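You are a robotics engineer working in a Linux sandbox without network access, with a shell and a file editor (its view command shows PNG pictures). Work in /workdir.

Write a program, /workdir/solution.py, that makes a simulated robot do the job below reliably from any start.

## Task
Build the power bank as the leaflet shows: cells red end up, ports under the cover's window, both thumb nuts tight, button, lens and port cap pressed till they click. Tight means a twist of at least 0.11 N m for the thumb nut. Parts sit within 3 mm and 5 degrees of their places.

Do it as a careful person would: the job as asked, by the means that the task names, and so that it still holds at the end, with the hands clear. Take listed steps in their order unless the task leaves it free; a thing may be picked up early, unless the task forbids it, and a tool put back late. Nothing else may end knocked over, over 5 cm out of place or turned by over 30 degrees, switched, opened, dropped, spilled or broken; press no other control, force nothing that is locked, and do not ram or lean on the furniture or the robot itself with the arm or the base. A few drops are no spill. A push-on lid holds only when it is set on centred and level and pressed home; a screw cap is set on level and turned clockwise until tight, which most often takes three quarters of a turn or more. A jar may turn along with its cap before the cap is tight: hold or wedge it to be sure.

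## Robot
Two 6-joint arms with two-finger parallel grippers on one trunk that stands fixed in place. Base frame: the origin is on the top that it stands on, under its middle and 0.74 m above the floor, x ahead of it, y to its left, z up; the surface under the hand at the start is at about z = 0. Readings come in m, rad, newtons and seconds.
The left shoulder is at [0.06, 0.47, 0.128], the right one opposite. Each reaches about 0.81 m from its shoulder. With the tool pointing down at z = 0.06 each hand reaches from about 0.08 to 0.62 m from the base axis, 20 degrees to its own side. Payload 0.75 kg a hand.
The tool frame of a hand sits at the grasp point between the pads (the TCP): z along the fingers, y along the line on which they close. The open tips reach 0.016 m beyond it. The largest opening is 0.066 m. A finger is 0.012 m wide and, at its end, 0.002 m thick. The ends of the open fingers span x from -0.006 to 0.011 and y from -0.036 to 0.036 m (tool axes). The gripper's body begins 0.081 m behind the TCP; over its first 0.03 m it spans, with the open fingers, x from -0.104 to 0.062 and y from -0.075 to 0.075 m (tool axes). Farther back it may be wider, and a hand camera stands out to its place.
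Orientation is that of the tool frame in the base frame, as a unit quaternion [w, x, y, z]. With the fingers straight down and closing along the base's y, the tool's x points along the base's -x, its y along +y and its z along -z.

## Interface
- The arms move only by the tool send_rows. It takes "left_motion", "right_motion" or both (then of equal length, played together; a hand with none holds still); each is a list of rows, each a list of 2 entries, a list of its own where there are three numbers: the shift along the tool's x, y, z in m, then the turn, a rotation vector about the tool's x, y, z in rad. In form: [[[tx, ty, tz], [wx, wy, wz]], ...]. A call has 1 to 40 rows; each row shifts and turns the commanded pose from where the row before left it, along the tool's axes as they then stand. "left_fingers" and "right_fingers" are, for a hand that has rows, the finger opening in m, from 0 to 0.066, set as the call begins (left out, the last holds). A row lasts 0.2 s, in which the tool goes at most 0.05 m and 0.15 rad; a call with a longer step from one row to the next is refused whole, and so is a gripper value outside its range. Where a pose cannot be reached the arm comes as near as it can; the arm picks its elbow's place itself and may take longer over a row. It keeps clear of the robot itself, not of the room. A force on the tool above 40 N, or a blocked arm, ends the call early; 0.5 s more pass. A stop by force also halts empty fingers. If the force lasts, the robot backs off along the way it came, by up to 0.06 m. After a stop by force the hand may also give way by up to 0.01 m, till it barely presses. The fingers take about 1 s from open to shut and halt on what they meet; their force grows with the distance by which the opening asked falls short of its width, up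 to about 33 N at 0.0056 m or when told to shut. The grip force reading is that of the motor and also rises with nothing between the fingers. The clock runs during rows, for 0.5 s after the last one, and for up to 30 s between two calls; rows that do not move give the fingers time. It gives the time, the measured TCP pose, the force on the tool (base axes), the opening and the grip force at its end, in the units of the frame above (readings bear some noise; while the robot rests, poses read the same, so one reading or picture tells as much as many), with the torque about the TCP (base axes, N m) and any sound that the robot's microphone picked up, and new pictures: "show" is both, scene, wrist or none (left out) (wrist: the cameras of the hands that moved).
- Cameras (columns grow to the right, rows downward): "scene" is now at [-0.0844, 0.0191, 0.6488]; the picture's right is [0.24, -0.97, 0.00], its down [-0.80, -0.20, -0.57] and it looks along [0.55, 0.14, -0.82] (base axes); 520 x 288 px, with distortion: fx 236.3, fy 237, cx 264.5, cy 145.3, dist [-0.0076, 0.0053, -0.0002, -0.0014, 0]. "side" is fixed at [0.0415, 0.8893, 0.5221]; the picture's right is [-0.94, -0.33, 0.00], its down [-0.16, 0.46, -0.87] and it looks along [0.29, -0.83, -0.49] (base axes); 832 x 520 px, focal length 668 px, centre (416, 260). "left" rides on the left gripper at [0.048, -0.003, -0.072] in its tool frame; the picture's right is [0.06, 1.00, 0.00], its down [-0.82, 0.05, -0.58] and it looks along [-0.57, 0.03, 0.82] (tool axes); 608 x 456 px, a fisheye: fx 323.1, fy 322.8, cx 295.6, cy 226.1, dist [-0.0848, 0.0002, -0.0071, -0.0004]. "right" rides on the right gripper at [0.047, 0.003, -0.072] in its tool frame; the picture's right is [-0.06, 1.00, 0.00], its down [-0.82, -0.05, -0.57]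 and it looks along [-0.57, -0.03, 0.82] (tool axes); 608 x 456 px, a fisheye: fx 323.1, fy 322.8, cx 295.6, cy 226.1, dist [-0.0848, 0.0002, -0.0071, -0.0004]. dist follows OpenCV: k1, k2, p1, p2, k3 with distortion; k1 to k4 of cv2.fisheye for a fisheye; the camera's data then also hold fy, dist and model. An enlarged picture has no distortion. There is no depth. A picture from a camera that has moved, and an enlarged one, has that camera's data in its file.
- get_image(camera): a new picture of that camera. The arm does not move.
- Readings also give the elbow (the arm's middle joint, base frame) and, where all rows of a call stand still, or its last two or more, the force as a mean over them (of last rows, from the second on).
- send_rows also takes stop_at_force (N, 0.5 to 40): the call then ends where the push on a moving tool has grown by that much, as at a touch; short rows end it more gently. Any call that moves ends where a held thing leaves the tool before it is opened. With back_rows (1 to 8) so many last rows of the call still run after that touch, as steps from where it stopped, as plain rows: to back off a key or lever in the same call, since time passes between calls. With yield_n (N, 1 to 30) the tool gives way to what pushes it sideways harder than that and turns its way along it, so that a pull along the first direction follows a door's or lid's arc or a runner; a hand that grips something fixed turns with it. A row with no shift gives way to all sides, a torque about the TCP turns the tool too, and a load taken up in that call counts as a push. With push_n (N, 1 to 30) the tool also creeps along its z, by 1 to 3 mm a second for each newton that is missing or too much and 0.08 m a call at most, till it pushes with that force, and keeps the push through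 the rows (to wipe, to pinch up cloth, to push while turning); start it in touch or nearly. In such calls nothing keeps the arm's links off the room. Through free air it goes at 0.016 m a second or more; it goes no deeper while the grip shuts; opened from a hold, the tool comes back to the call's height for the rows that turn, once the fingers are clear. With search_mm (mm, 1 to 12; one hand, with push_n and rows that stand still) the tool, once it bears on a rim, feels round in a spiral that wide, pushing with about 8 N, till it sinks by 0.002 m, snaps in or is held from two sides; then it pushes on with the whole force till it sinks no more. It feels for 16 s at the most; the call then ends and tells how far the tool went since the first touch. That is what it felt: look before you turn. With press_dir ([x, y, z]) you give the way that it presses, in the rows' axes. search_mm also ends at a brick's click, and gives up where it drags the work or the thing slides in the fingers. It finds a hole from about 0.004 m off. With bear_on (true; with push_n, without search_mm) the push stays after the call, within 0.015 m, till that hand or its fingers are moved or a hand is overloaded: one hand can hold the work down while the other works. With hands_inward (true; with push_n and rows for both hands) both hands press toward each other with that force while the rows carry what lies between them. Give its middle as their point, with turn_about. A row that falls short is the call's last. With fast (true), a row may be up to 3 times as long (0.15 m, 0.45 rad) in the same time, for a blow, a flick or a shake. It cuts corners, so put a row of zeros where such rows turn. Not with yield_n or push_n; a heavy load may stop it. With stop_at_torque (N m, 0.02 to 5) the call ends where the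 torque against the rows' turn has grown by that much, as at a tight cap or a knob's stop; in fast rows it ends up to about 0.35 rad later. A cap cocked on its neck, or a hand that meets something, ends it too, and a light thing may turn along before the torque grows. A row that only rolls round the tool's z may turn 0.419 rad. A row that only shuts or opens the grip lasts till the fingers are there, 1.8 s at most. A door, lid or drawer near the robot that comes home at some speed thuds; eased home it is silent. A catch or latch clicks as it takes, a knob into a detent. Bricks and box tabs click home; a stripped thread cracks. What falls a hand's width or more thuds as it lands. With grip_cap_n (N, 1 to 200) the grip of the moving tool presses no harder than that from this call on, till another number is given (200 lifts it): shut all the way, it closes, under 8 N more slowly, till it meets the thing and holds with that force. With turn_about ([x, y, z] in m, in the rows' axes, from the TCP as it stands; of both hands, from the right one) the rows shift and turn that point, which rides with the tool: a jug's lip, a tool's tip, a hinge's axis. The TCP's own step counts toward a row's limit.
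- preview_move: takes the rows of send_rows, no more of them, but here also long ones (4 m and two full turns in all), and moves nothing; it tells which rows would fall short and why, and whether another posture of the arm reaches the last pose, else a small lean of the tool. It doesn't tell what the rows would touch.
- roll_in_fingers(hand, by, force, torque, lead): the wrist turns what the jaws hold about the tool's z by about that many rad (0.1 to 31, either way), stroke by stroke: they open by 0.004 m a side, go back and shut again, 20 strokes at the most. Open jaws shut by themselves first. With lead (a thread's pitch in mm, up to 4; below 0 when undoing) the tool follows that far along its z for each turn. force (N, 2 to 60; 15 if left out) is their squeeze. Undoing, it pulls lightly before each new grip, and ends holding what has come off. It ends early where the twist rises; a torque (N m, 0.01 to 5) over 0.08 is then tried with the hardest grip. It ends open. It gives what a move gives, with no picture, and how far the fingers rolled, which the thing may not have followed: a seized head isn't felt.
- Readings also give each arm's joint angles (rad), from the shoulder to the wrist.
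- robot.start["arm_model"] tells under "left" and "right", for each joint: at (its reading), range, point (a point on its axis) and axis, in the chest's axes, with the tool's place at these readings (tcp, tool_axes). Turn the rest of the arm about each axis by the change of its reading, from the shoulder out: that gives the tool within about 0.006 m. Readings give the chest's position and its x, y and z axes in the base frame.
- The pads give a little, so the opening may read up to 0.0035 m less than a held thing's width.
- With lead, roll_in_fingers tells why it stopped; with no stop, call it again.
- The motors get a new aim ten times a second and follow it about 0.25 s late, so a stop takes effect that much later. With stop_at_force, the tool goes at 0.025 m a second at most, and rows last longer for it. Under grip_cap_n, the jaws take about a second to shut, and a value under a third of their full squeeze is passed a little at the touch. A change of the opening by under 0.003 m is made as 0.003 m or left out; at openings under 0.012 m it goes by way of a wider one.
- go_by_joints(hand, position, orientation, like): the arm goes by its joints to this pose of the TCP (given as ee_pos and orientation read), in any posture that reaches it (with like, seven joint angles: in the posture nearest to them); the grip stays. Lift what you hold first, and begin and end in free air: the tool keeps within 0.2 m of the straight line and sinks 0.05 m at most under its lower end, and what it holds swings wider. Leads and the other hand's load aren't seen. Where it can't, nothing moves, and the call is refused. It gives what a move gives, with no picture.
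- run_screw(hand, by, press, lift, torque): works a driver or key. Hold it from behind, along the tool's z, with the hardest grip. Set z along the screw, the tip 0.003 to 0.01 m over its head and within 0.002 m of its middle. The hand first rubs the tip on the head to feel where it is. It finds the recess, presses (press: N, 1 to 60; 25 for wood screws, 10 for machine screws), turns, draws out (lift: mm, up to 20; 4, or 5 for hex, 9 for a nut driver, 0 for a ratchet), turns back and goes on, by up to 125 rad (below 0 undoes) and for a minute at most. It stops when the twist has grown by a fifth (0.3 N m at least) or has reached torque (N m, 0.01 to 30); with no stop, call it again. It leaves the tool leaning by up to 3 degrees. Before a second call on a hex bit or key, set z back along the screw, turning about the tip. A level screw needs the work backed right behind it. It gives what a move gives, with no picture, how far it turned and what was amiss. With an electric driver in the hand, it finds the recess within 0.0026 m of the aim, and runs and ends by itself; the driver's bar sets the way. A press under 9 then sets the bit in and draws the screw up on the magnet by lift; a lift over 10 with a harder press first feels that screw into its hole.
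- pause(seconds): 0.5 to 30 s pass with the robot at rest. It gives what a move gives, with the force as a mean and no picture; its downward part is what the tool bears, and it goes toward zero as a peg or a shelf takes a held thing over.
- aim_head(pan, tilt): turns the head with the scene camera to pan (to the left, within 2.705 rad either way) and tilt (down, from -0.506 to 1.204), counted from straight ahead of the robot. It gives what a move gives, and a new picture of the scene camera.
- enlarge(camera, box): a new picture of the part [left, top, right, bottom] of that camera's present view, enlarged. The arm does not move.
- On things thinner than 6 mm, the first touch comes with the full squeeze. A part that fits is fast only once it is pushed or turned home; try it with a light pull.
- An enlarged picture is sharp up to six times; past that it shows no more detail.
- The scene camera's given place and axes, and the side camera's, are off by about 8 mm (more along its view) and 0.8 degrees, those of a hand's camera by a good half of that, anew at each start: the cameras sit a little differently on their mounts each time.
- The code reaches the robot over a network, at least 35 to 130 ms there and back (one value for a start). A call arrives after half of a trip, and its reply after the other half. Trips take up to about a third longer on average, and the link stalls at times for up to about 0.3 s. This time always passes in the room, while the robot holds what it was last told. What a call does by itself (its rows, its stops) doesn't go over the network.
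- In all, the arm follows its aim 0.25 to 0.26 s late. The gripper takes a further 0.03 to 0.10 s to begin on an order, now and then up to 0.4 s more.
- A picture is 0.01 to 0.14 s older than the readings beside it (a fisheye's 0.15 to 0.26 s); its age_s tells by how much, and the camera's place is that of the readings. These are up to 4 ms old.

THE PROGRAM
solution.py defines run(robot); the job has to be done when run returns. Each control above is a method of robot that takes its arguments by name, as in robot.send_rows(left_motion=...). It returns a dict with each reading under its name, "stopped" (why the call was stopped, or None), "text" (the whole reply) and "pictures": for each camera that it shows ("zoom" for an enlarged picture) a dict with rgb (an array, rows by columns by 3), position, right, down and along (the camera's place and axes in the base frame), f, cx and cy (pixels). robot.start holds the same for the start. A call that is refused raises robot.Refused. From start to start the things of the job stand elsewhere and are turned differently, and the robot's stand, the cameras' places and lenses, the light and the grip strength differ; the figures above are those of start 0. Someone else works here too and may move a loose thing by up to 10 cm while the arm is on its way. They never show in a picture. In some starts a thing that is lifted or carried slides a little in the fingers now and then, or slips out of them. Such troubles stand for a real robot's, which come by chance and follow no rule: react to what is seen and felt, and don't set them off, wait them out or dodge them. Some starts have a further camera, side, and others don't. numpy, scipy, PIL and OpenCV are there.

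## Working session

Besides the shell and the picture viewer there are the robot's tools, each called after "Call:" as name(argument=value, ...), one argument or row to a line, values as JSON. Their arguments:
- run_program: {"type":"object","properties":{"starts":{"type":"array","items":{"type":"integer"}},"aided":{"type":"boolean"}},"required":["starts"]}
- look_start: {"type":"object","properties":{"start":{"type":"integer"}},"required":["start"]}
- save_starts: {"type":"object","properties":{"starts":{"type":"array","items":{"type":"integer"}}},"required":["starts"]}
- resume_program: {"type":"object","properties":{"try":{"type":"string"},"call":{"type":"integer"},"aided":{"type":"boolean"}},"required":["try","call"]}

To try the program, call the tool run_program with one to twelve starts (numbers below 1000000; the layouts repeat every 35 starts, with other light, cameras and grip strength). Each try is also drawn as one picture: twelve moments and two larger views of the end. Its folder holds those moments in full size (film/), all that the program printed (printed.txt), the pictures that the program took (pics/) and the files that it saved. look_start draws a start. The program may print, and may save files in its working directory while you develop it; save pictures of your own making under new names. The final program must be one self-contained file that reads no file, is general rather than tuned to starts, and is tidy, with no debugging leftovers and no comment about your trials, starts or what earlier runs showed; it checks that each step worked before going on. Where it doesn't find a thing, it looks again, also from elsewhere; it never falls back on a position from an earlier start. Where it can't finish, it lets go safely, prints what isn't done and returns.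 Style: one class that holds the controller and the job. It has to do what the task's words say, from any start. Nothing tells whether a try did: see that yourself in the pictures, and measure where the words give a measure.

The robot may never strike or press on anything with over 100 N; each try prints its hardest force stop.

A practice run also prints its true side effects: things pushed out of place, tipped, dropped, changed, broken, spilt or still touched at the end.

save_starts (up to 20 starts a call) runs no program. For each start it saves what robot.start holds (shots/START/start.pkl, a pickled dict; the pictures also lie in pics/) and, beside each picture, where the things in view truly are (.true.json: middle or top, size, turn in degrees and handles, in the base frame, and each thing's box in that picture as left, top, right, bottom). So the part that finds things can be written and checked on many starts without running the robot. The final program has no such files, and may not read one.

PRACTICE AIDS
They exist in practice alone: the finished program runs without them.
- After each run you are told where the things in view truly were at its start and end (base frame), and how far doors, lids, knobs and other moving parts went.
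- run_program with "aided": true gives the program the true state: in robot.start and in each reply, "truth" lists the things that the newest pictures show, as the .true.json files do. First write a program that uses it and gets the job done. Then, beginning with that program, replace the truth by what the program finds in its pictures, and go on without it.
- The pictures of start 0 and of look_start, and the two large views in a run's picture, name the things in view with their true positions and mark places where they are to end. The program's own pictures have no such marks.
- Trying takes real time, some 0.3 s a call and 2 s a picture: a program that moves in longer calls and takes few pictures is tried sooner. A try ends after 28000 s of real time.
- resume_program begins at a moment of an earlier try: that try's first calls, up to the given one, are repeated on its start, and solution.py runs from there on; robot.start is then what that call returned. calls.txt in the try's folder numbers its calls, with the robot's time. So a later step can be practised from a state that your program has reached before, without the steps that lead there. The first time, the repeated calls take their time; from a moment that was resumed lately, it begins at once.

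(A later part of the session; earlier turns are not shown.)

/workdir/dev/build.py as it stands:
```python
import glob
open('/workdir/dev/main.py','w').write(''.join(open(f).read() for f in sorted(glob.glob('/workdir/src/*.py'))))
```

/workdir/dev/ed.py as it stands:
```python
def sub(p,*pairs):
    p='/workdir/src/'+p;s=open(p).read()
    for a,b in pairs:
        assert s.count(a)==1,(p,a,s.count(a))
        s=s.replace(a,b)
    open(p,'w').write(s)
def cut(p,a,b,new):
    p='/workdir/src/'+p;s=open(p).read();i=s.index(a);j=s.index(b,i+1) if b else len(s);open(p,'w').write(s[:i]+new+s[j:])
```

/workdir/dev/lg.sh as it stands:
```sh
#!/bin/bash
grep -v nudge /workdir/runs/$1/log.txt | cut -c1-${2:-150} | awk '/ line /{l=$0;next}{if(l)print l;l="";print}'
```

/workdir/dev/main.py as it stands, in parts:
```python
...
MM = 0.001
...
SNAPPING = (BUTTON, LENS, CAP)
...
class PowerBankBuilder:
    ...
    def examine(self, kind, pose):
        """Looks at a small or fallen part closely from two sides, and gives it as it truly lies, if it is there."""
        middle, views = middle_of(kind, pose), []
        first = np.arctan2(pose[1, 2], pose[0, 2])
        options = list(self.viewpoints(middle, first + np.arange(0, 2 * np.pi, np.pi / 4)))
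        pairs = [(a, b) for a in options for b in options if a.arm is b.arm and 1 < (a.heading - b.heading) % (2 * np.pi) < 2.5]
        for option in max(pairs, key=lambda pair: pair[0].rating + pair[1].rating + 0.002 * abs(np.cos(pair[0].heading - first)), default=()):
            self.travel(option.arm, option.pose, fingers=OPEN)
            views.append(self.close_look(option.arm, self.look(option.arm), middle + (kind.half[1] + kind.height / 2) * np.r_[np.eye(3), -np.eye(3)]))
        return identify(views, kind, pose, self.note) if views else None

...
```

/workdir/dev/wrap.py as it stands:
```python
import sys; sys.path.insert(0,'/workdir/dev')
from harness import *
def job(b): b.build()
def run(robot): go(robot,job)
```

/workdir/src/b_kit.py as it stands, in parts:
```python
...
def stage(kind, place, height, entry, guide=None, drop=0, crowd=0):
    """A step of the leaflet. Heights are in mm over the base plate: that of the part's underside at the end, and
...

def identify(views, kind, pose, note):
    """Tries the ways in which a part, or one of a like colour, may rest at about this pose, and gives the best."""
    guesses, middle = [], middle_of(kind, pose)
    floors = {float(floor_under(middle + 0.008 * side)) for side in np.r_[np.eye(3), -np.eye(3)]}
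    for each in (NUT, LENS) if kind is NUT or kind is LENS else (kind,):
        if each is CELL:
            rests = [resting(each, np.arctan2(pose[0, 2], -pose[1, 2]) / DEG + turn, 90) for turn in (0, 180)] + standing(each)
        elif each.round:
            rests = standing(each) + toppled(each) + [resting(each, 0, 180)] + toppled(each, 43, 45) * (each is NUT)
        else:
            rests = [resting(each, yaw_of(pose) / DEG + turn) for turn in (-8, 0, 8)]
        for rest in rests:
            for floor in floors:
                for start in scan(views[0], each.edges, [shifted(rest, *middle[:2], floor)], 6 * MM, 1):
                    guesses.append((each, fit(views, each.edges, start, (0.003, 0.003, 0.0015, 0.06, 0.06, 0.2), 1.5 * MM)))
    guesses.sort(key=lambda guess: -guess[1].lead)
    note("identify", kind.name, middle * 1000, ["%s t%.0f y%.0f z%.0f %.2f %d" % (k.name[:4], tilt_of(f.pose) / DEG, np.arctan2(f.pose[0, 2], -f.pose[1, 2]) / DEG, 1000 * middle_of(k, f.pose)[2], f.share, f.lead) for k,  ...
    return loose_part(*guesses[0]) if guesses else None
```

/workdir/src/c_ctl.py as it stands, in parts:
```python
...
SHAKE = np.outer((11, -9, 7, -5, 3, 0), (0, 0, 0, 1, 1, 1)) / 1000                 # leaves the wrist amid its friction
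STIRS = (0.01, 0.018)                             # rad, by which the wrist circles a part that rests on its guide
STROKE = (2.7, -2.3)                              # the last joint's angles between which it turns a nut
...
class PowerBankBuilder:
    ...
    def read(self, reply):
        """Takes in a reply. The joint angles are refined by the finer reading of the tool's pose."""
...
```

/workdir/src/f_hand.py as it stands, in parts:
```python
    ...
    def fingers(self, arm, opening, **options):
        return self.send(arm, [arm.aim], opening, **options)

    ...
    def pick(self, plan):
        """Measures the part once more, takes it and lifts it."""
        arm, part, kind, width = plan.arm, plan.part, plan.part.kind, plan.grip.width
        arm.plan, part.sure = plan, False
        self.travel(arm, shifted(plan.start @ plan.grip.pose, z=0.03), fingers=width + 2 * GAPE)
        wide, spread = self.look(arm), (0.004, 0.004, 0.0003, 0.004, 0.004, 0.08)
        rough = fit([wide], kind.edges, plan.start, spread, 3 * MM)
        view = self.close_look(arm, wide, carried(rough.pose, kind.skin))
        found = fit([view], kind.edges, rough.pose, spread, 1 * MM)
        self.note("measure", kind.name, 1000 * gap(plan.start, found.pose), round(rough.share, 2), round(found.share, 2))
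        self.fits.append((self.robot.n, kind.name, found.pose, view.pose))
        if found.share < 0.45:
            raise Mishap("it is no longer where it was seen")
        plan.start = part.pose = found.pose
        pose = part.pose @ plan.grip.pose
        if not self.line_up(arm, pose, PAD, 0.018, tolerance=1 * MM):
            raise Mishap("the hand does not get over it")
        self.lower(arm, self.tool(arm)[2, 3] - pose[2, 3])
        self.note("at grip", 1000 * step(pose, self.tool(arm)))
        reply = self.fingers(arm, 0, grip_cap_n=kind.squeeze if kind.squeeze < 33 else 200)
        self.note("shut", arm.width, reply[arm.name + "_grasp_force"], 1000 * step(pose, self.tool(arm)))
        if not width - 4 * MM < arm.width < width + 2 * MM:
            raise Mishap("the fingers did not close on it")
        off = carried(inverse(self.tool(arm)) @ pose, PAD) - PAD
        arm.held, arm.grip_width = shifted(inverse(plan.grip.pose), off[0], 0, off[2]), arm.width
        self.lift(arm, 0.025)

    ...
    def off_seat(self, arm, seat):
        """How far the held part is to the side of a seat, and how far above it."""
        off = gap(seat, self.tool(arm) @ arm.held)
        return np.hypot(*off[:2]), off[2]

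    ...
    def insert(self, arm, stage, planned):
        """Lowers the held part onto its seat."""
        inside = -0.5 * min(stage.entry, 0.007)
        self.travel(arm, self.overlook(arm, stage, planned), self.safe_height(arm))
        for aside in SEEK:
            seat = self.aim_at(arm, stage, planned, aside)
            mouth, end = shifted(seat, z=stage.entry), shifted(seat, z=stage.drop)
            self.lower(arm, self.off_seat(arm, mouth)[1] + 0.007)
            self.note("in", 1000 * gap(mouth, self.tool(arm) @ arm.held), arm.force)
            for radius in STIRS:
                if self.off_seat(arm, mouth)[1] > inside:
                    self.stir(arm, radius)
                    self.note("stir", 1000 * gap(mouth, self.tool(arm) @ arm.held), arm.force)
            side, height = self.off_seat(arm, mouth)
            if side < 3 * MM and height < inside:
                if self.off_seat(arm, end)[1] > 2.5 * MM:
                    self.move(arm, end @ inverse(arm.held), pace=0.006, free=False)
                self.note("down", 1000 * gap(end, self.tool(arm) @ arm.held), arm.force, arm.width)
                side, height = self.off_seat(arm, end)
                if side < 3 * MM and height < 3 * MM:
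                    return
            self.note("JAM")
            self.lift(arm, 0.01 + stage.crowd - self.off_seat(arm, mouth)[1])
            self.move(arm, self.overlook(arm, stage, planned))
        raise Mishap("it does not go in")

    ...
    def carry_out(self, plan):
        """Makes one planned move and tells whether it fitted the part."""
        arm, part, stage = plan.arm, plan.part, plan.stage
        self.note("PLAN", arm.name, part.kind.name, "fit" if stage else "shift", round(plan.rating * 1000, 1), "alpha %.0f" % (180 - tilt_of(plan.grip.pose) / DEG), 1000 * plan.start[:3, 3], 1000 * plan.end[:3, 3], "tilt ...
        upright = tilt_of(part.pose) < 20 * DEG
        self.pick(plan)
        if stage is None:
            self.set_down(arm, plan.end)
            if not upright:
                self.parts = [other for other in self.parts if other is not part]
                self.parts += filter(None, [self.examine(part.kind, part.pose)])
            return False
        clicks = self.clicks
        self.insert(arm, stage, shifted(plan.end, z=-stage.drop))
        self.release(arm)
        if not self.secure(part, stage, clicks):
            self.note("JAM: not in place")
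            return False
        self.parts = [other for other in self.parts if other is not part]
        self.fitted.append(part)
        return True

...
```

```bash
cd /workdir && dev/lg.sh 038_start40 130 | grep -v "level\|TEXT" | sed 's/from plan.*//' | cut -c1-110 | head -150
```

```text
968 PLAN right button shift 5.0 alpha 0 [430.68 -92.38   8.  ] [290. -50.   8.] tilts 0 0
976 measure button [-0.29  0.36 -0.57  0.53  0.16  0.27] 0.98 1.0
978 line 0 [-0.29  0.36  0.03] 1.7
979 at grip [ 0.45  0.31  1.36 -0.02  4.53 -4.09]
980 shut 0.0119 32.9 [ 0.79  0.45  1.71 -0.97  7.07 -4.26]
985 held button [-0.26  0.08  0.49 -2.13 14.81 -0.03] 0.93 
987 line 0 [-0.35  0.85  0.02] 1.3
988 set [ 0.31  1.08  0.16  2.06 -2.16  2.73] [-0.5 -3.2  6.6]
995 measure button [ 1.15  0.2  -0.41 -0.69 -0.14 -0.11] 1.0 1.0
999 line 2 [-0.42  1.06  0.01] -2.3
1000 at grip [  0.14   0.43  -1.21   2.06 -10.4   -2.59]
1001 shut 0.0118 33.3 [ 0.26  0.47 -0.95  2.   -9.91 -2.63]
1006 held button [ 0.38  0.4   0.25  4.49 -4.99 -0.03] 1.0 
1007 stack [ -1.45   1.14   0.13  -0.01  -0.05 -10.29] 0.99 91
1010 line 1 [ 0.06 -0.44  0.01] -0.3
1011 IN [0. 0.] [ 0.23 -0.22 -4.9   5.11  7.1   0.51] [-3.1  3.5  3.4]
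1012 STIR 0.01 [ 0.76 -0.19 -4.93  8.38  4.68  1.25] [-2.8  3.   4.1]
1017 held button [-0.03 -0.63 -1.23 24.46 -5.62  0.14] 1.0 
1018 stack [-1.05  1.12  0.19 -0.01 -0.05 -9.42] 0.99 102
1024 line 4 [ 0.03  0.52 -0.  ] 0.2
1025 IN [1. 0.] [ 0.65 -0.05 -2.98 -0.69  3.79 -1.32] [-7.2  7.5  4.3]
1026 STIR 0.01 [-0.07 -0.08 -6.34 10.11  8.4  -3.42] [-1.6  1.3  3.6]
1033 held button [-0.01  0.29  0.47  0.93  4.9  -0.  ] 0.97 
1034 stack [ -1.2    1.34   0.1   -0.01  -0.05 -10.02] 0.96 109
1037 line 1 [ 0.45  0.05 -0.  ] -0.4
1038 IN [0. 1.] [ 0.54 -0.12 -2.43  2.38  6.96  0.82] [-3.4  1.4  6.5]
1039 STIR 0.01 [ 0.81 -0.43 -5.65 11.77  9.24 -1.54] [-0.8 -0.4  6.8]
1044 held button [ 0.03  0.05  0.07  0.16 -2.26  0.  ] 0.97 
1045 stack [-1.02  1.24  0.15 -0.01 -0.05 -9.23] 0.98 108
1048 line 1 [0.48 0.29 0.01] -0.6
1049 IN [-1.6  0. ] [ 0.06 -0.41 -5.63  3.34  6.23  5.13] [-1.8  3.5  2.2]
1050 STIR 0.01 [ 0.27 -0.25 -5.7   6.8   8.46  5.91] [ 0.5 -0.1  5.2]
1055 held button [ 0.02  0.02  0.03  1.01 -1.45  0.01] 0.97 
1056 stack [-1.07  1.46  0.14 -0.01 -0.05 -8.83] 0.98 108
1059 line 1 [-0.17 -0.28  0.01] 1.6
1060 IN [ 0.  -1.6] [ 0.93 -1.15 -2.13  4.53  6.05  2.74] [-5.   6.6  8.1]
1061 STIR 0.01 [ 0.73 -1.25 -5.74 13.09 14.64  4.99] [-1.8  2.8  6.1]
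1066 held button [  0.01   0.16   0.65 -57.     3.81   0.61] 0.97 
1067 stack [-0.79  0.69  0.13 -0.01 -0.05 -6.92] 0.99 104
1073 line 4 [-0.4  -0.07 -0.02] -0.0
1074 IN [1.6 1.6] [ 0.17  0.6  -4.97  5.87  7.81 -2.12] [-0.4  0.   5.2]
1075 STIR 0.01 [ 0.14  0.77 -5.1  10.47  5.45 -3.92] [-5.8  4.9  4.1]
1082 held button [-0.05  0.11  0.12 11.92  5.82  0.05] 0.94 
1083 stack [-0.62  0.99  0.19 -0.01 -0.05 -8.28] 0.98 93
1086 line 1 [-0.04  0.02  0.03] 1.3
1087 IN [-2.   1.5] [-0.46  0.28 -4.81 -0.32  3.61  5.8 ] [-3.8  4.8  1.6]
1088 STIR 0.01 [ 0.08 -0.   -4.93 -0.08  3.19  5.93] [-0.9  1.3  4.8]
1093 held button [ 0.01  0.15  0.2   5.65 -0.02  0.01] 0.94 
1094 stack [-0.66  1.06  0.16 -0.01 -0.05 -7.61] 0.98 91
1096 line 0 [0.24 0.27 0.01] 0.6
1097 in [ 0.4   0.19 -4.76  9.2   9.15  1.75] [-7.4  9.1  1.6]
1097 down [0.4  0.19 1.24 9.2  9.15 1.75] [-7.4  9.1  1.6] 0.0118
1103 stack [-1.5   0.92 -0.03 -0.02 -0.05 -7.37] 0.8 175
1103 inspect button [ 0.2  -0.02  0.73  3.06  4.15 -2.35] 1.0
1109 line 3 [ 0.01 -0.52  0.01] 1.3
1110 touch [ 0.77 -0.24 -0.46  2.71  7.74  2.93] [-2.5  3.   4.2]
1111 push 8 [ 0.69 -0.24 -0.72  3.12  8.15  2.85] [ 0.4 -0.9 19.5]
1112 push 15 [ 0.56 -0.04 -1.86  6.   10.63  2.98] [ 1.   0.1 26.3]
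1118 stack [-1.41  1.07 -0.1  -0.01 -0.04 -6.78] 0.79 175
1118 inspect button [ 0.03 -0.04 -0.51  0.34  3.44 -0.58] 1.0
1124 measure lens [-0.   -0.4  -0.49 -0.5  -0.1   0.06] 1.0 0.98
1126 line 0 [ 0.17 -0.44 -0.02] -1.2
1127 at grip [ 0.63  1.19  0.02 -2.83  5.1   3.02]
1128 shut 0.0148 32.7 [ 0.47  1.22  0.93 -1.39  3.64  3.02]
1133 held lens [  0.3   -0.34   0.32 -16.5   -1.67  -0.  ] 0.97 
1134 stack [-0.78  1.18  0.08 -0.01 -0.04 -7.02] 0.98 141
1140 line 1 [-0.37 -0.42 -0.03] -0.3
1141 IN [0. 0.] [ 0.55 -0.06 -5.15 12.38  3.02 -6.5 ] [-1.6  3.1  5.6]
1142 STIR 0.01 [ 0.45 -0.16 -5.18 13.17  6.16 -6.27] [-2.4  2.7  5.1]
1147 held lens [  0.1   -0.17  -0.13 -12.64 -13.07  -0.03] 1.0 
1148 stack [-0.81  1.06 -0.03 -0.01 -0.04 -6.04] 0.99 141
1156 line 3 [0.44 0.41 0.  ] -0.7
1157 IN [1. 0.] [ 0.6   0.06 -5.14  1.84 -2.18  2.58] [-1.9  1.3  4.7]
1158 STIR 0.01 [ 0.92 -0.38 -5.25  3.37 -4.57 -1.94] [-4.1  5.8  4.2]
1165 held lens [  0.04  -0.04   0.08 -11.62  -4.82  -0.04] 1.0 
1166 stack [-0.61  0.91 -0.06 -0.01 -0.04 -4.92] 0.99 141
1173 line 1 [ 0.23 -0.08 -0.01] 0.2
1174 IN [0. 1.] [ 0.53  0.09 -5.09  9.12  8.03  0.01] [-2.1  2.6  3.7]
1175 STIR 0.01 [ 0.35 -0.29 -5.11 11.63  6.47 -4.47] [ 0.  -0.1  5.7]
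1180 held lens [ 0.02 -0.15 -0.14 -9.73 -6.79  0.  ] 1.0 
1181 stack [-0.51  1.1   0.03 -0.01 -0.04 -4.95] 1.0 143
1190 line 4 [ 0.71 -0.09 -0.01] 0.8
1191 IN [-1.6  0. ] [ 0.08 -0.6  -5.19  6.37 -1.38 -0.9 ] [0. 2. 6.]
1192 STIR 0.01 [ 0.35 -0.8  -5.33  9.99  0.14 -1.58] [0.1 0.4 7.3]
1197 held lens [ 0.01 -0.05 -0.03 -6.63 -0.89  0.02] 1.0 
1198 stack [-0.51  0.95  0.06 -0.01 -0.04 -4.29] 0.99 143
1205 line 3 [-0.53  0.02  0.  ] 0.1
1206 IN [ 0.  -1.6] [-0.04 -1.6  -1.97  4.84  9.28  0.62] [-5.7  7.   7.4]
1207 STIR 0.01 [ 0.78 -2.04 -5.47 12.45 15.    2.99] [ 1.6  2.  10.8]
1214 held lens [-0.   -0.03 -0.01 -4.75 -0.16 -0.01] 1.0 
1215 stack [-0.58 -0.32  0.03 -0.01 -0.04  6.45] 0.97 141
1220 line 0 [-0.43 -0.07  0.01] -0.3
1221 IN [1.6 1.6] [ 1.46  1.46 -0.5   1.71  1.94  1.73] [-5.6  8.4  8.6]
1222 STIR 0.01 [ 2.39  0.11 -0.79  3.25  1.13 -0.52] [ 0.1  1.9 11.7]
1223 STIR 0.018 [ 3.09 -1.78 -1.01 -3.48  1.36  0.72] [-3.6  3.5  6.6]
1224 STIR 0.026 [ 1.22 -0.67 -4.95  7.42  6.9  -3.77] [-4.7  2.3  3.5]
1229 held lens [-0.05 -0.01  0.11 -5.45  3.73  0.02] 1.0 
1230 stack [-0.77 -0.23 -0.02 -0.01 -0.04  0.68] 0.96 141
1235 line 1 [-0.21 -0.3   0.01] 0.7
1236 IN [-2.   1.5] [-1.48  1.58 -0.46 -3.69 -1.78  2.18] [-6.1  8.3  8.7]
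1237 STIR 0.01 [-1.03  1.18 -0.52 -0.63  1.25  1.65] [-2.6  4.8 13.1]
1238 STIR 0.018 [-0.02 -0.78 -5.44 -0.27  1.6   3.39] [-0.8  1.1  7. ]
1243 held lens [ 0.    0.    0.08 -5.57 -0.48 -0.01] 1.0 
1244 stack [-0.83 -0.43 -0.03 -0.01 -0.04 -1.95] 0.99 141
1249 line 0 [ 0.07  0.15 -0.  ] -0.2
1250 in [ 0.39 -0.09 -5.06  8.22  4.63  3.57] [-5.3  7.1  5.1]
1250 down [ 0.39 -0.09  0.94  8.22  4.63  3.57] [-5.3  7.1  5.1] 0.0147
1257 stack [-1.64 -0.46 -0.15 -0.01 -0.04  0.14] 0.82 185
1257 inspect lens [ 0.01  0.34  1.03 -2.38 -4.35 -6.92] 1.0
1261 line 1 [ 0.34 -0.13  0.01] 1.4
1262 touch [ 0.81 -0.98 -0.55  1.03  2.01  2.9 ] [-2.   3.2  3.5]
1263 push 8 [ 0.77 -0.96 -0.84  1.32  2.98  3.15] [-0.1  0.7 17.8]
1264 push 15 [ 0.4  -0.97 -2.03  3.49  5.87  1.35] [ 2.5 -4.5 28.6]
1270 stack [-1.54 -0.28 -0.   -0.01 -0.04 -1.34] 0.82 185
1270 inspect lens [-0.35  0.08  0.03 -3.05 -3.51  1.47] 1.0
1274 measure port cap [ 0.17  0.89 -0.14  0.63 -0.98 -0.44] 1.0 1.0
1276 line 0 [-0.12  0.91 -0.01] -3.3
1277 at grip [-0.3  -0.27 -0.81  4.95 -1.88  4.31]
1278 shut 0.0108 33.6 [-0.75  0.31  0.26  0.79 -1.27  2.11]
1283 held port cap [  0.37   0.01  -0.16 -12.13  -7.21   2.52] 1.0 
1284 stack [-1.05 -0.86 -0.04 -0.01 -0.04 -1.74] 0.99 114
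1291 line 2 [-0.06 -0.2  -0.03] -0.0
1292 IN [0. 0.] [ 0.43  0.46 -2.19  9.4  -1.38 -1.4 ] [-3.2  5.9  7.9]
1293 STIR 0.01 [ 0.76  0.55 -2.32 15.08 -3.2  -0.61] [-1.7  0.4 10.8]
1294 STIR 0.018 [ 1.05  0.94 -3.79 19.75 -1.45 -2.33] [-3.6  6.1  8. ]
1301 held port cap [ -0.07  -0.34   0.02 -16.57   0.3   -1.24] 1.0 
1302 stack [ -0.21   2.38   0.03  -0.01  -0.04 -31.89] 0.23 102
1320 line 7 [-0.09 -0.38 -0.04] -3.3
1321 IN [1. 0.] [ 1.21  1.14 -3.67 -0.77 -0.75 -2.56] [-7.6 10.4  3.1]
1322 STIR 0.01 [ 1.31  1.16 -3.77  6.47 -1.32 -4.34] [-4.4  5.2  6.5]
1327 held port cap [-0.02 -0.04 -0.06 -8.41 -1.09 -1.53] 1.0 
1328 stack [-1.42 -0.61  0.   -0.01 -0.04 -1.24] 0.11 118
1342 line 3 [-0.49  0.38 -0.08] -2.0
1343 IN [0. 1.] [ 1.12  1.88  2.51  2.13 -9.88 -5.66] [-6.6  9.8 12.3]
1344 STIR 0.01 [  1.52   1.89   2.47  10.23 -10.78  -7.75] [ 0.6 -3.4 20. ]
1345 STIR 0.018 [  2.55   1.38   1.97   8.11 -15.13  -8.87] [-0.3 -1.6 17. ]
1346 STIR 0.026 [  2.91   1.55   1.58   8.92 -17.61  -9.1 ] [ 1.2 -3.7 18.1]
1353 held port cap [ -0.32  -0.26   1.08 -10.85  14.15   4.96] 1.0 
1354 stack [-2.37  0.64 -0.03 -0.01 -0.05 -7.51] 0.13 112
1372 line 7 [-0.51  0.55 -0.05] -2.1
1373 IN [-1.6  0. ] [-0.48  2.05  1.62 -1.85 -6.42 -3.19] [ 0.4  1.5 12.9]
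1374 STIR 0.01 [  2.13   2.29   0.95   6.24 -10.73  -7.99] [ 6.3 -7.5 16.5]
1375 STIR 0.018 [ 2.48  2.33  0.59  7.27 -9.34 -5.72] [ 0.5  2.9 10.9]
1376 STIR 0.026 [  4.     2.36  -0.24   8.3  -12.36 -14.85] [ 4.4 -1.9 14.8]
1381 held port cap [  0.01  -0.23   0.58 -10.99   9.15   6.96] 1.0 
1382 stack [-1.04 -1.09 -0.01 -0.01 -0.04  5.09] 0.13 120
1400 line 7 [-0.82  0.85 -0.  ] -1.5
1401 IN [ 0.  -1.6] [ 0.78  0.96  1.68  1.11 -4.16 -1.62] [-0.4  1.5 11.1]
1402 STIR 0.01 [ 1.49  1.75  1.42  9.96 -5.95 -3.48] [ 3.6 -5.5 16.1]
1403 STIR 0.018 [ 2.07  2.18  1.06 13.36 -6.08 -3.76] [-1.4  3.6 10.9]
```

```bash
cd /workdir && grep TEXT runs/038_start40/log.txt | cut -c1-60; cat > tmp/e1.py <<'EOF'
import sys; sys.path.insert(0,'/workdir/dev')
from ed import *
sub('c_ctl.py',('''STIRS = (0.01, 0.018)       ''','''STIRS = (0.01, 0.018, 0.026)'''))
sub('f_hand.py',
('''        inside = -0.5 * min(stage.entry, 0.007)
''','''        clicks = self.clicks
'''),
('''                if self.off_seat(arm, mouth)[1] > inside:
''','''                if self.off_seat(arm, mouth)[1] > -3.5 * MM and self.clicks == clicks:
'''),
('''            if side < 3 * MM and height < inside:
''','''            if self.clicks > clicks and stage.kind in SNAPPING:
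                return
            if side < 3 * MM and height < -0.4 * min(stage.entry, 8 * MM):
'''))
EOF
python3 tmp/e1.py; cat > dev/final.py <<'EOF'
import glob,re,ast,sys
s=''.join(open(f).read() for f in sorted(glob.glob('/workdir/src/*.py')))
s=''.join(l for l in s.splitlines(True) if not re.match(r'\s*(self\.note\(|self\.fits\.append\(|note\()',l))
s=s.replace(', self.note)',')').replace(', note):','):')
s=s.replace('        reply = self.fingers(arm, 0, grip_cap_n=kind','        self.fingers(arm, 0, grip_cap_n=kind')
s=re.sub(r'reply = (self\.send\(arm, \[aim \+ change.*)\n        return reply\n',r'return \1\n',s)
ast.parse(s);assert 'note' not in s
open(sys.argv[1] if len(sys.argv)>1 else '/workdir/solution.py','w').write(s);print(len(s.splitlines()),'lines')
EOF
python3 dev/build.py; python3 dev/final.py tmp/final.py; python3 -m pyflakes tmp/final.py 2>&1 | head -3; for s in 37 38 39 40 41 43; do dev/lg.sh 037_start$s 2000 | grep survey | head -1 | tr ';' '\n' | grep -v " cell \|plate\|board\|cover" | tr '\n' ';'; echo; done; dev/lg.sh 037_start40 150 | awk '/== 13/{f=1} /== 14/{f=0} f' | head -8; dev/lg.sh 037_start38 150 | awk '/== 2:/{f=1} /== 3:/{f=0} f' | head -18
```

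```text
1112 TEXT {'heard': 'snap'} clock: 1761.6 | left joints allo
1264 TEXT {'heard': 'snap'} clock: 1978.0 | left joints allo
1294 TEXT {'heard': 'snap'} clock: 2024.4 | left joints allo
1520 TEXT {'heard': 'pop'} clock: 2388.8 | left joints allow
1603 lines
python3.13: No module named pyflakes
163 survey case 451 405 54 y17 t0; cage 404 213 28 y86 t0; port cap 402 158 16 y77 t0; button 431 -92 14 y-107 t0; lens 431 108 14 y136 t0; thumb nut 423 -148 9 y-1 t51; thumb nut 209 -77 14 y-71 t0; spacer 290 -136 14 y0 t180; spacer 212 -114 14 y134 t0;
160 survey case 413 405 54 y-0 t0; cage 418 270 28 y0 t0; port cap 431 143 16 y69 t0; button 437 -137 14 y-119 t0; lens 380 139 14 y-160 t0; thumb nut 264 -128 14 y-6 t0; thumb nut 397 -151 9 y-2 t90; spacer 337 -148 6 y128 t0; spacer 329 -104 14 y2 t0;
161 survey case 413 405 54 y-0 t0; cage 418 270 28 y-0 t0; port cap 460 120 16 y14 t0; button 447 -83 14 y174 t0; lens 381 102 14 y156 t0; thumb nut 390 -125 14 y-88 t0; thumb nut 297 -135 14 y-56 t0; spacer 337 -85 14 y5 t0; spacer 226 -148 6 y7 t0;
162 survey case 413 405 54 y-0 t0; cage 418 270 28 y0 t0; port cap 374 192 16 y138 t0; button 431 -92 14 y-119 t0; lens 385 97 14 y97 t0; thumb nut 305 -127 14 y-56 t0; thumb nut 361 -150 7 y-3 t8; spacer 225 -74 14 y-162 t0; spacer 209 -115 14 y-81 t0;
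163 survey case 413 405 54 y-0 t0; cage 418 270 28 y-0 t0; port cap 396 190 16 y170 t0; button 431 -92 14 y-114 t0; lens 402 128 14 y-9 t0; thumb nut 293 -136 14 y-63 t0; thumb nut 481 -150 7 y82 t0; spacer 232 -116 14 y18 t0; spacer 327 -103 14 y39 t0;
162 survey case 413 405 54 y-0 t0; cage 448 203 28 y25 t0; port cap 380 180 16 y11 t0; button 431 -92 14 y-158 t0; lens 371 106 14 y-19 t0; thumb nut 335 -126 15 y0 t180; thumb nut 429 -148 8 y-14 t30; spacer 275 -148 6 y12 t0; spacer 237 -155 6 y0 t180;
== 13: call 516 clock 737 cpu 34
516   level [np.float64(5.1)]
516 PLAN left case fit 5.1 alpha 0 [413.13 405.21   8.  ] [307.9  170.09  15.87] tilts 0 0
520 measure case [ 5.05  2.15 -0.4   3.09  1.51  7.8 ] 0.14 0.28
520 MISHAP it is no longer where it was seen
559 survey case 404 311 54 y-1 t0; cover 418 10 22 y0 t0; port cap 374 192 16 y138 t0; button 431 -92 14 y-119 t0; lens 385 97 14 y97 t0; thumb nut 30
559   level [np.float64(5.1)]
559 PLAN left case fit 5.1 alpha 0 [403.55 311.26   8.  ] [307.9  170.09  15.87] tilts 0 0
== 2: call 219 clock 325 cpu 25
219   level [np.float64(5.0), np.float64(5.0), np.float64(5.0), np.float64(4.9), np.float64(5.0), np.float64(5.0), np.float64(5.0)]
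219 PLAN left cell fit 5.0 alpha 0 [299.93 340.12   8.  ] [318.18 159.79  27.98] tilts 0 0
223 measure cell [ 0.16 -0.26  0.58 -5.8  -0.8  -1.94] 0.71 0.69
225 line 0 [-0.11  0.3  -0.  ] -1.6
226 at grip [-0.64  1.36  0.11 -1.53 -4.93  5.44]
227 shut 0.0169 32.5 [-0.42  1.42  1.02 -1.61 -0.54  5.28]
  [228] stopped: stopped in row 4 (left hand): the held thing left the tool; the commanded pose is now the measured one
228 MISHAP it slipped out of the fingers
277 identify button [ 440.   -139.     14.42] ['butt t0 y-160 z14 1.00 96', 'butt t0 y-135 z14 1.00 96', 'butt t180 y23 z14 0.75 64', 'butt t94 y-112 
285 identify thumb nut [ 293.  -118.    14.5] ['thum t2 y-58 z15 0.79 70', 'thum t179 y-124 z16 0.55 12', 'lens t2 y129 z16 0.53 6', 'thum t42 y94 z15
285 survey case 413 405 54 y-0 t0; cover 418 10 22 y0 t0; plate 251 10 22 y0 t0; board 331 10 20 y-0 t0; cell 248 290 40 y158 t0; cell 248 340 40 y85 
285   level [np.float64(5.0), np.float64(5.0), np.float64(5.0), np.float64(5.0), np.float64(4.7), np.float64(5.0), np.float64(5.0)]
285 PLAN left cell fit 5.0 alpha 0 [247.94 339.83   8.  ] [318.18 159.79  27.98] tilts 0 0
290 measure cell [ 0.04 -0.04  0.36 -6.04 -0.92  1.6 ] 0.75 0.76
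293 line 1 [0.   0.18 0.06] 0.2
294 at grip [-0.96  1.32  0.29  4.94 -0.58 -9.95]
295 shut 0.0169 32.9 [-0.75  1.3   0.65  5.06  0.29 -9.99]
```

```bash
cd /workdir && cp dev/wrap.py solution.py; (for i in $(seq 1 200); do free -m | awk '/Mem/{print $3}' >> tmp/mem.txt; sleep 20; done >/dev/null 2>&1 &) ; sed -i 's/^            if w\[0\] in.*//' dev/harness.py; grep -n "MISHAP" dev/harness.py
```

```text
42:        if w[0] in('MISHAP','JAM'): print(s.robot.n,'stage',len(s.fitted),*w)
```

Call:
run_program(
  starts=[44,46,47,48,52,53,54,55],
)

```text
start 44: the program ran to its end; ended at 1715 s after 1031 calls; force stops 0; side effects: none; picture: runs/039_start44/film.png
truly, at the start (base frame, m): cell cage middle [0.418, 0.22, 0.028], turned -90.0 degrees; cell middle [0.248, 0.39, 0.041], turned -90.0 degrees; cell middle [0.248, 0.34, 0.041], turned -90.0 degrees; cell middle [0.248, 0.29, 0.041], turned -90.0 degrees; cell middle [0.248, 0.24, 0.041], turned -90.0 degrees; cell middle [0.3, 0.39, 0.041], turned -90.0 degrees; cell middle [0.331, 0.341, 0.041], turned 103.0 degrees; cell middle [0.3, 0.29, 0.041], turned -90.0 degrees; cell middle [0.3, 0.24, 0.041], turned -90.0 degrees; contact plate middle [0.251, -0.04, 0.022], turned -90.0 degrees; spacer middle [0.316, -0.197, 0.006], turned 180.0 degrees; spacer middle [0.276, -0.197, 0.006], turned 174.0 degrees; charger board middle [0.331, -0.04, 0.026], turned -90.0 degrees; orange case middle [0.421, 0.346, 0.054], turned -1.0 degrees; top cover middle [0.418, -0.04, 0.026], turned -90.0 degrees; thumb nut middle [0.214, -0.136, 0.015], turned 7.0 degrees
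truly, at the end (base frame, m): cell cage middle [0.309, 0.119, 0.036], turned -90.0 degrees; cell middle [0.299, 0.087, 0.048], turned -86.0 degrees; cell middle [0.299, 0.108, 0.048], turned -101.0 degrees; cell middle [0.298, 0.13, 0.048], turned -84.0 degrees; cell middle [0.32, 0.087, 0.048], turned -155.0 degrees; cell middle [0.32, 0.15, 0.048], turned -168.0 degrees; cell middle [0.299, 0.151, 0.048], turned 147.0 degrees; cell middle [0.319, 0.13, 0.048], turned -146.0 degrees; cell middle [0.32, 0.108, 0.048], turned -135.0 degrees; contact plate middle [0.309, 0.119, 0.083], turned -90.0 degrees; spacer middle [0.309, 0.171, 0.091], turned -124.0 degrees; spacer middle [0.309, 0.067, 0.091], turned 107.0 degrees; charger board middle [0.309, 0.119, 0.103], turned -90.0 degrees; orange case middle [0.309, 0.119, 0.062], turned -90.0 degrees; top cover middle [0.308, 0.118, 0.113], turned -90.0 degrees; thumb nut middle [0.309, 0.171, 0.119], turned 16.0 degrees
329 stage 5 JAM
The power bank is built.
fitted 20 cpu 67.1 clock 1715 calls 1031

start 46: the program ran to its end; ended at 1635 s after 1042 calls; force stops 0; side effects: none; picture: runs/039_start46/film.png
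truly, at the start (base frame, m): cell cage middle [0.456, 0.28, 0.028], turned -91.0 degrees; cell middle [0.222, 0.46, 0.041], turned 5.0 degrees; cell middle [0.248, 0.39, 0.041], turned -90.0 degrees; cell middle [0.248, 0.34, 0.041], turned -90.0 degrees; cell middle [0.248, 0.29, 0.041], turned -90.0 degrees; cell middle [0.3, 0.44, 0.041], turned -90.0 degrees; cell middle [0.3, 0.39, 0.041], turned -90.0 degrees; cell middle [0.3, 0.34, 0.041], turned -90.0 degrees; cell middle [0.327, 0.288, 0.041], turned -17.0 degrees; contact plate middle [0.251, 0.01, 0.022], turned -90.0 degrees; spacer middle [0.217, -0.077, 0.014], turned 161.0 degrees; spacer middle [0.324, -0.122, 0.014], turned 56.0 degrees; charger board middle [0.331, 0.01, 0.026], turned -90.0 degrees; orange case middle [0.413, 0.405, 0.054], turned -90.0 degrees; top cover middle [0.418, 0.01, 0.026], turned -90.0 degrees; thumb nut middle [0.291, -0.122, 0.015], turned 170.0 degrees
truly, at the end (base frame, m): cell cage middle [0.307, 0.171, 0.036], turned -90.0 degrees; cell middle [0.318, 0.139, 0.048], turned -104.0 degrees; cell middle [0.318, 0.16, 0.048], turned -159.0 degrees; cell middle [0.297, 0.139, 0.048], turned -87.0 degrees; cell middle [0.297, 0.16, 0.048], turned -101.0 degrees; cell middle [0.318, 0.202, 0.048], turned -152.0 degrees; cell middle [0.297, 0.181, 0.048], turned -94.0 degrees; cell middle [0.318, 0.181, 0.048], turned -147.0 degrees; cell middle [0.297, 0.202, 0.048], turned -109.0 degrees; contact plate middle [0.308, 0.171, 0.083], turned -90.0 degrees; spacer middle [0.307, 0.119, 0.091], turned -137.0 degrees; spacer middle [0.308, 0.223, 0.091], turned -140.0 degrees; charger board middle [0.308, 0.171, 0.103], turned -90.0 degrees; orange case middle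 [0.307, 0.171, 0.062], turned -90.0 degrees; top cover middle [0.307, 0.171, 0.113], turned -90.0 degrees; thumb nut middle [0.308, 0.223, 0.119], turned 100.0 degrees
332 stage 5 JAM
895 stage 18 MISHAP it is not to be seen
The power bank is built.
fitted 20 cpu 44.3 clock 1635 calls 1042

start 47: the program ran to its end; ended at 1975 s after 1220 calls; force stops 0; side effects: none; picture: runs/039_start47/film.png
truly, at the start (base frame, m): cell cage middle [0.418, 0.22, 0.028], turned -90.0 degrees; cell middle [0.222, 0.4, 0.041], turned -124.0 degrees; cell middle [0.248, 0.34, 0.041], turned -90.0 degrees; cell middle [0.248, 0.29, 0.041], turned -90.0 degrees; cell middle [0.248, 0.24, 0.041], turned -90.0 degrees; cell middle [0.3, 0.39, 0.041], turned -90.0 degrees; cell middle [0.3, 0.34, 0.041], turned -90.0 degrees; cell middle [0.3, 0.29, 0.041], turned -90.0 degrees; cell middle [0.3, 0.24, 0.041], turned -90.0 degrees; contact plate middle [0.251, -0.04, 0.022], turned -90.0 degrees; spacer middle [0.208, -0.201, 0.006], turned 111.0 degrees; spacer middle [0.201, -0.134, 0.006], turned 88.0 degrees; charger board middle [0.331, -0.04, 0.026], turned -90.0 degrees; orange case middle [0.413, 0.355, 0.054], turned -90.0 degrees; top cover middle [0.418, -0.04, 0.026], turned -90.0 degrees; thumb nut middle [0.334, -0.202, 0.009], turned 179.0 degrees
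truly, at the end (base frame, m): cell cage middle [0.309, 0.12, 0.036], turned -91.0 degrees; cell middle [0.32, 0.151, 0.048], turned -177.0 degrees; cell middle [0.298, 0.088, 0.048], turned -86.0 degrees; cell middle [0.298, 0.109, 0.048], turned -81.0 degrees; cell middle [0.32, 0.13, 0.048], turned -131.0 degrees; cell middle [0.32, 0.109, 0.048], turned -170.0 degrees; cell middle [0.319, 0.088, 0.048], turned 178.0 degrees; cell middle [0.299, 0.131, 0.048], turned 167.0 degrees; cell middle [0.299, 0.151, 0.048], turned 160.0 degrees; contact plate middle [0.308, 0.12, 0.083], turned -91.0 degrees; spacer middle [0.309, 0.171, 0.091], turned 142.0 degrees; spacer middle [0.308, 0.068, 0.091], turned 48.0 degrees; charger board middle [0.309, 0.12, 0.103], turned -91.0 degrees; orange case middle [0.308, 0.119, 0.062], turned -90.0 degrees; top cover middle [0.308, 0.12, 0.113], turned -91.0 degrees; thumb nut middle [0.308, 0.068, 0.119], turned -45.0 degrees
601 stage 13 MISHAP it is no longer where it was seen
1030 stage 17 MISHAP the hand does not get over it
The power bank is built.
fitted 20 cpu 88.8 clock 1975 calls 1220

start 48: the program ran to its end; ended at 1273 s after 905 calls; force stops 0; side effects: none; picture: runs/039_start48/film.png
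truly, at the start (base frame, m): cell cage middle [0.454, 0.426, 0.028], turned -121.0 degrees; cell middle [0.252, 0.573, 0.009], turned 0.0 degrees; cell middle [0.248, 0.44, 0.041], turned -90.0 degrees; cell middle [0.248, 0.39, 0.041], turned -90.0 degrees; cell middle [0.248, 0.34, 0.041], turned -90.0 degrees; cell middle [0.3, 0.49, 0.041], turned -90.0 degrees; cell middle [0.3, 0.44, 0.041], turned -90.0 degrees; cell middle [0.282, 0.377, 0.041], turned 167.0 degrees; cell middle [0.293, 0.305, 0.041], turned 20.0 degrees; contact plate middle [0.251, 0.06, 0.022], turned -90.0 degrees; spacer middle [0.281, -0.017, 0.014], turned -27.0 degrees; spacer middle [0.201, -0.009, 0.006], turned 90.0 degrees; charger board middle [0.331, 0.06, 0.026], turned -90.0 degrees; orange case middle [0.362, 0.444, 0.054], turned 90.0 degrees; top cover middle [0.418, 0.06, 0.026], turned -90.0 degrees; thumb nut middle [0.316, -0.082, 0.015], turned 61.0 degrees
truly, at the end (base frame, m): cell cage middle [0.307, 0.219, 0.036], turned -90.0 degrees; cell middle [0.296, 0.23, 0.049], turned 117.0 degrees; cell middle [0.318, 0.187, 0.049], turned 161.0 degrees; cell middle [0.318, 0.209, 0.049], turned -146.0 degrees; cell middle [0.317, 0.23, 0.049], turned -146.0 degrees; cell middle [0.296, 0.187, 0.049], turned -124.0 degrees; cell middle [0.297, 0.208, 0.049], turned -128.0 degrees; cell middle [0.301, 0.362, 0.017], turned -106.0 degrees; cell middle [0.318, 0.251, 0.049], turned -141.0 degrees; contact plate middle [0.251, 0.06, 0.022], turned -90.0 degrees; spacer middle [0.281, -0.017, 0.014], turned -27.0 degrees; spacer middle [0.201, -0.009, 0.006], turned 90.0 degrees; charger board middle [0.331, 0.06, 0.026], turned -90.0 degrees; orange case middle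 [0.129, 0.041, 0.046], turned 90.0 degrees; top cover middle [0.418, 0.06, 0.026], turned -90.0 degrees; thumb nut middle [0.316, -0.082, 0.015], turned 61.0 degrees
312 stage 4 JAM
327 stage 4 JAM
343 stage 4 JAM
357 stage 4 JAM
369 stage 4 JAM
386 stage 4 JAM
388 stage 4 MISHAP it does not go in
615 stage 8 MISHAP there is no room for the fingers
655 stage 8 MISHAP there is no room for the fingers
738 stage 8 MISHAP there is no room for the fingers
820 stage 8 MISHAP there is no room for the fingers
904 stage 8 MISHAP there is no room for the fingers
Stopped: cell: there is no room for the fingers. Not fitted: cell, plate, spacer, spacer, board, case, cover, thumb nut, thumb nut, button, lens, port cap
fitted 8 cpu 104.0 clock 1273 calls 905

start 52: the program ran to its end; ended at 1160 s after 832 calls; force stops 0; side effects: none; picture: runs/039_start52/film.png
truly, at the start (base frame, m): cell cage middle [0.407, 0.242, 0.028], turned -49.0 degrees; cell middle [0.186, 0.521, 0.009], turned 33.0 degrees; cell middle [0.264, 0.407, 0.041], turned -146.0 degrees; cell middle [0.248, 0.34, 0.041], turned -90.0 degrees; cell middle [0.248, 0.29, 0.041], turned -90.0 degrees; cell middle [0.334, 0.453, 0.041], turned -154.0 degrees; cell middle [0.3, 0.39, 0.041], turned -90.0 degrees; cell middle [0.3, 0.34, 0.041], turned -90.0 degrees; cell middle [0.3, 0.29, 0.041], turned -90.0 degrees; contact plate middle [0.251, 0.01, 0.022], turned -90.0 degrees; spacer middle [0.246, -0.119, 0.014], turned -11.0 degrees; spacer middle [0.198, -0.132, 0.006], turned -61.0 degrees; charger board middle [0.331, 0.01, 0.026], turned -90.0 degrees; orange case middle [0.447, 0.405, 0.054], turned -114.0 degrees; top cover middle [0.418, 0.01, 0.026], turned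 -90.0 degrees; thumb nut middle [0.292, -0.127, 0.015], turned -70.0 degrees
truly, at the end (base frame, m): cell cage middle [0.308, 0.17, 0.036], turned -90.0 degrees; cell middle [0.186, 0.521, 0.009], turned 33.0 degrees; cell middle [0.319, 0.201, 0.049], turned 147.0 degrees; cell middle [0.298, 0.138, 0.049], turned -85.0 degrees; cell middle [0.298, 0.159, 0.049], turned -82.0 degrees; cell middle [0.319, 0.159, 0.049], turned 123.0 degrees; cell middle [0.319, 0.138, 0.049], turned 169.0 degrees; cell middle [0.319, 0.18, 0.049], turned -152.0 degrees; cell middle [0.298, 0.181, 0.049], turned 162.0 degrees; contact plate middle [0.251, 0.01, 0.022], turned -90.0 degrees; spacer middle [0.246, -0.119, 0.014], turned -11.0 degrees; spacer middle [0.198, -0.132, 0.006], turned -61.0 degrees; charger board middle [0.331, 0.01, 0.026], turned -90.0 degrees; orange case middle [0.447, 0.405, 0.054], turned -114.0 degrees; top cover middle [0.418, 0.01, 0.026], turned -90.0 degrees; thumb nut middle [0.292, -0.127, 0.015], turned -70.0 degrees
339 stage 5 JAM
437 stage 8 MISHAP the hand does not get over it
502 stage 8 MISHAP the hand does not get over it
610 stage 8 MISHAP the hand does not get over it
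718 stage 8 MISHAP the hand does not get over it
827 stage 8 MISHAP the hand does not get over it
Stopped: cell: the hand does not get over it. Not fitted: cell, plate, spacer, spacer, board, case, cover, thumb nut, thumb nut, button, lens, port cap
fitted 8 cpu 79.4 clock 1160 calls 832

start 53: the program ran to its end; ended at 1745 s after 1114 calls; force stops 0; side effects: none; picture: runs/039_start53/film.png
truly, at the start (base frame, m): cell cage middle [0.345, 0.335, 0.028], turned 90.0 degrees; cell middle [0.224, 0.405, 0.041], turned -30.0 degrees; cell middle [0.248, 0.34, 0.041], turned -90.0 degrees; cell middle [0.248, 0.29, 0.041], turned -90.0 degrees; cell middle [0.248, 0.24, 0.041], turned -90.0 degrees; cell middle [0.3, 0.39, 0.041], turned -90.0 degrees; cell middle [0.3, 0.34, 0.041], turned -90.0 degrees; cell middle [0.3, 0.29, 0.041], turned -90.0 degrees; cell middle [0.334, 0.234, 0.041], turned -126.0 degrees; contact plate middle [0.251, -0.04, 0.022], turned -90.0 degrees; spacer middle [0.257, -0.129, 0.014], turned 48.0 degrees; spacer middle [0.33, -0.179, 0.014], turned -65.0 degrees; charger board middle [0.331, -0.04, 0.026], turned -90.0 degrees; orange case middle [0.413, 0.355, 0.054], turned -90.0 degrees; top cover middle [0.418, -0.04, 0.026], turned -90.0 degrees; thumb nut middle [0.197, -0.082, 0.009], turned 90.0 degrees
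truly, at the end (base frame, m): cell cage middle [0.307, 0.121, 0.036], turned -91.0 degrees; cell middle [0.317, 0.089, 0.049], turned -129.0 degrees; cell middle [0.297, 0.09, 0.049], turned -79.0 degrees; cell middle [0.317, 0.11, 0.049], turned -137.0 degrees; cell middle [0.297, 0.131, 0.049], turned -158.0 degrees; cell middle [0.296, 0.111, 0.049], turned -111.0 degrees; cell middle [0.318, 0.131, 0.049], turned -157.0 degrees; cell middle [0.297, 0.153, 0.049], turned -168.0 degrees; cell middle [0.318, 0.152, 0.049], turned -173.0 degrees; contact plate middle [0.307, 0.121, 0.083], turned -90.0 degrees; spacer middle [0.307, 0.173, 0.091], turned -115.0 degrees; spacer middle [0.307, 0.069, 0.091], turned -113.0 degrees; charger board middle [0.307, 0.121, 0.103], turned -90.0 degrees; orange case middle [0.307, 0.121, 0.062], turned -90.0 degrees; top cover middle [0.307, 0.12, 0.113], turned -90.0 degrees; thumb nut middle [0.307, 0.069, 0.119], turned 92.0 degrees
251 stage 1 JAM
573 stage 11 JAM
702 stage 15 MISHAP it is no longer where it was seen
The power bank is built.
fitted 20 cpu 69.3 clock 1745 calls 1114

start 54: the program ran to its end; ended at 1782 s after 1066 calls; force stops 1, the hardest at 40 N; side effects: none; picture: runs/039_start54/film.png
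truly, at the start (base frame, m): cell cage middle [0.418, 0.22, 0.028], turned -90.0 degrees; cell middle [0.231, 0.47, 0.009], turned -180.0 degrees; cell middle [0.248, 0.34, 0.041], turned -90.0 degrees; cell middle [0.248, 0.29, 0.041], turned -90.0 degrees; cell middle [0.248, 0.24, 0.041], turned -90.0 degrees; cell middle [0.278, 0.385, 0.041], turned 5.0 degrees; cell middle [0.3, 0.34, 0.041], turned -90.0 degrees; cell middle [0.3, 0.29, 0.041], turned -90.0 degrees; cell middle [0.3, 0.24, 0.041], turned -90.0 degrees; contact plate middle [0.251, -0.04, 0.022], turned -90.0 degrees; spacer middle [0.237, -0.185, 0.014], turned 53.0 degrees; spacer middle [0.274, -0.17, 0.014], turned -28.0 degrees; charger board middle [0.331, -0.04, 0.026], turned -90.0 degrees; orange case middle [0.414, 0.339, 0.054], turned -7.0 degrees; top cover middle [0.418, -0.04, 0.026], turned -90.0 degrees; thumb nut middle [0.295, -0.133, 0.015], turned -49.0 degrees
truly, at the end (base frame, m): cell cage middle [0.308, 0.12, 0.036], turned -91.0 degrees; cell middle [0.298, 0.152, 0.048], turned 122.0 degrees; cell middle [0.319, 0.151, 0.048], turned -148.0 degrees; cell middle [0.319, 0.131, 0.048], turned -126.0 degrees; cell middle [0.318, 0.088, 0.048], turned -155.0 degrees; cell middle [0.318, 0.109, 0.048], turned -57.0 degrees; cell middle [0.297, 0.088, 0.048], turned -87.0 degrees; cell middle [0.297, 0.11, 0.048], turned -93.0 degrees; cell middle [0.297, 0.131, 0.048], turned -88.0 degrees; contact plate middle [0.308, 0.12, 0.083], turned -91.0 degrees; spacer middle [0.307, 0.068, 0.091], turned 109.0 degrees; spacer middle [0.309, 0.172, 0.091], turned 6.0 degrees; charger board middle [0.308, 0.12, 0.103], turned -91.0 degrees; orange case middle [0.308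, 0.12, 0.062], turned -91.0 degrees; top cover middle [0.307, 0.119, 0.113], turned -91.0 degrees; thumb nut middle [0.309, 0.172, 0.119], turned -103.0 degrees
The power bank is built.
fitted 20 cpu 49.5 clock 1782 calls 1066

start 55: the program ran to its end; ended at 1576 s after 982 calls; force stops 0; side effects: none; picture: runs/039_start55/film.png
truly, at the start (base frame, m): cell cage middle [0.418, 0.27, 0.028], turned -90.0 degrees; cell middle [0.262, 0.518, 0.009], turned -2.0 degrees; cell middle [0.248, 0.39, 0.041], turned -90.0 degrees; cell middle [0.248, 0.34, 0.041], turned -90.0 degrees; cell middle [0.248, 0.29, 0.041], turned -90.0 degrees; cell middle [0.3, 0.44, 0.041], turned -90.0 degrees; cell middle [0.3, 0.39, 0.041], turned -90.0 degrees; cell middle [0.3, 0.34, 0.041], turned -90.0 degrees; cell middle [0.3, 0.29, 0.041], turned -90.0 degrees; contact plate middle [0.251, 0.01, 0.022], turned -90.0 degrees; spacer middle [0.261, -0.086, 0.014], turned 120.0 degrees; spacer middle [0.212, -0.075, 0.014], turned -171.0 degrees; charger board middle [0.331, 0.01, 0.026], turned -90.0 degrees; orange case middle [0.413, 0.405, 0.054], turned -90.0 degrees; top cover middle [0.418, 0.01, 0.026], turned -90.0 degrees; thumb nut middle [0.301, -0.112, 0.015], turned 9.0 degrees
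truly, at the end (base frame, m): cell cage middle [0.307, 0.17, 0.036], turned -90.0 degrees; cell middle [0.297, 0.202, 0.048], turned -100.0 degrees; cell middle [0.318, 0.16, 0.048], turned -166.0 degrees; cell middle [0.317, 0.181, 0.048], turned -148.0 degrees; cell middle [0.317, 0.138, 0.048], turned -165.0 degrees; cell middle [0.318, 0.202, 0.048], turned -165.0 degrees; cell middle [0.297, 0.138, 0.048], turned -91.0 degrees; cell middle [0.296, 0.159, 0.048], turned -102.0 degrees; cell middle [0.297, 0.181, 0.048], turned 167.0 degrees; contact plate middle [0.307, 0.17, 0.083], turned -90.0 degrees; spacer middle [0.307, 0.118, 0.091], turned 156.0 degrees; spacer middle [0.307, 0.222, 0.091], turned 16.0 degrees; charger board middle [0.308, 0.17, 0.103], turned -90.0 degrees; orange case middle [0.307, 0.17, 0.062], turned -90.0 degrees; top cover middle [0.307, 0.17, 0.113], turned -90.0 degrees; thumb nut middle [0.307, 0.222, 0.119], turned -87.0 degrees
The power bank is built.
fitted 20 cpu 43.2 clock 1576 calls 982
```

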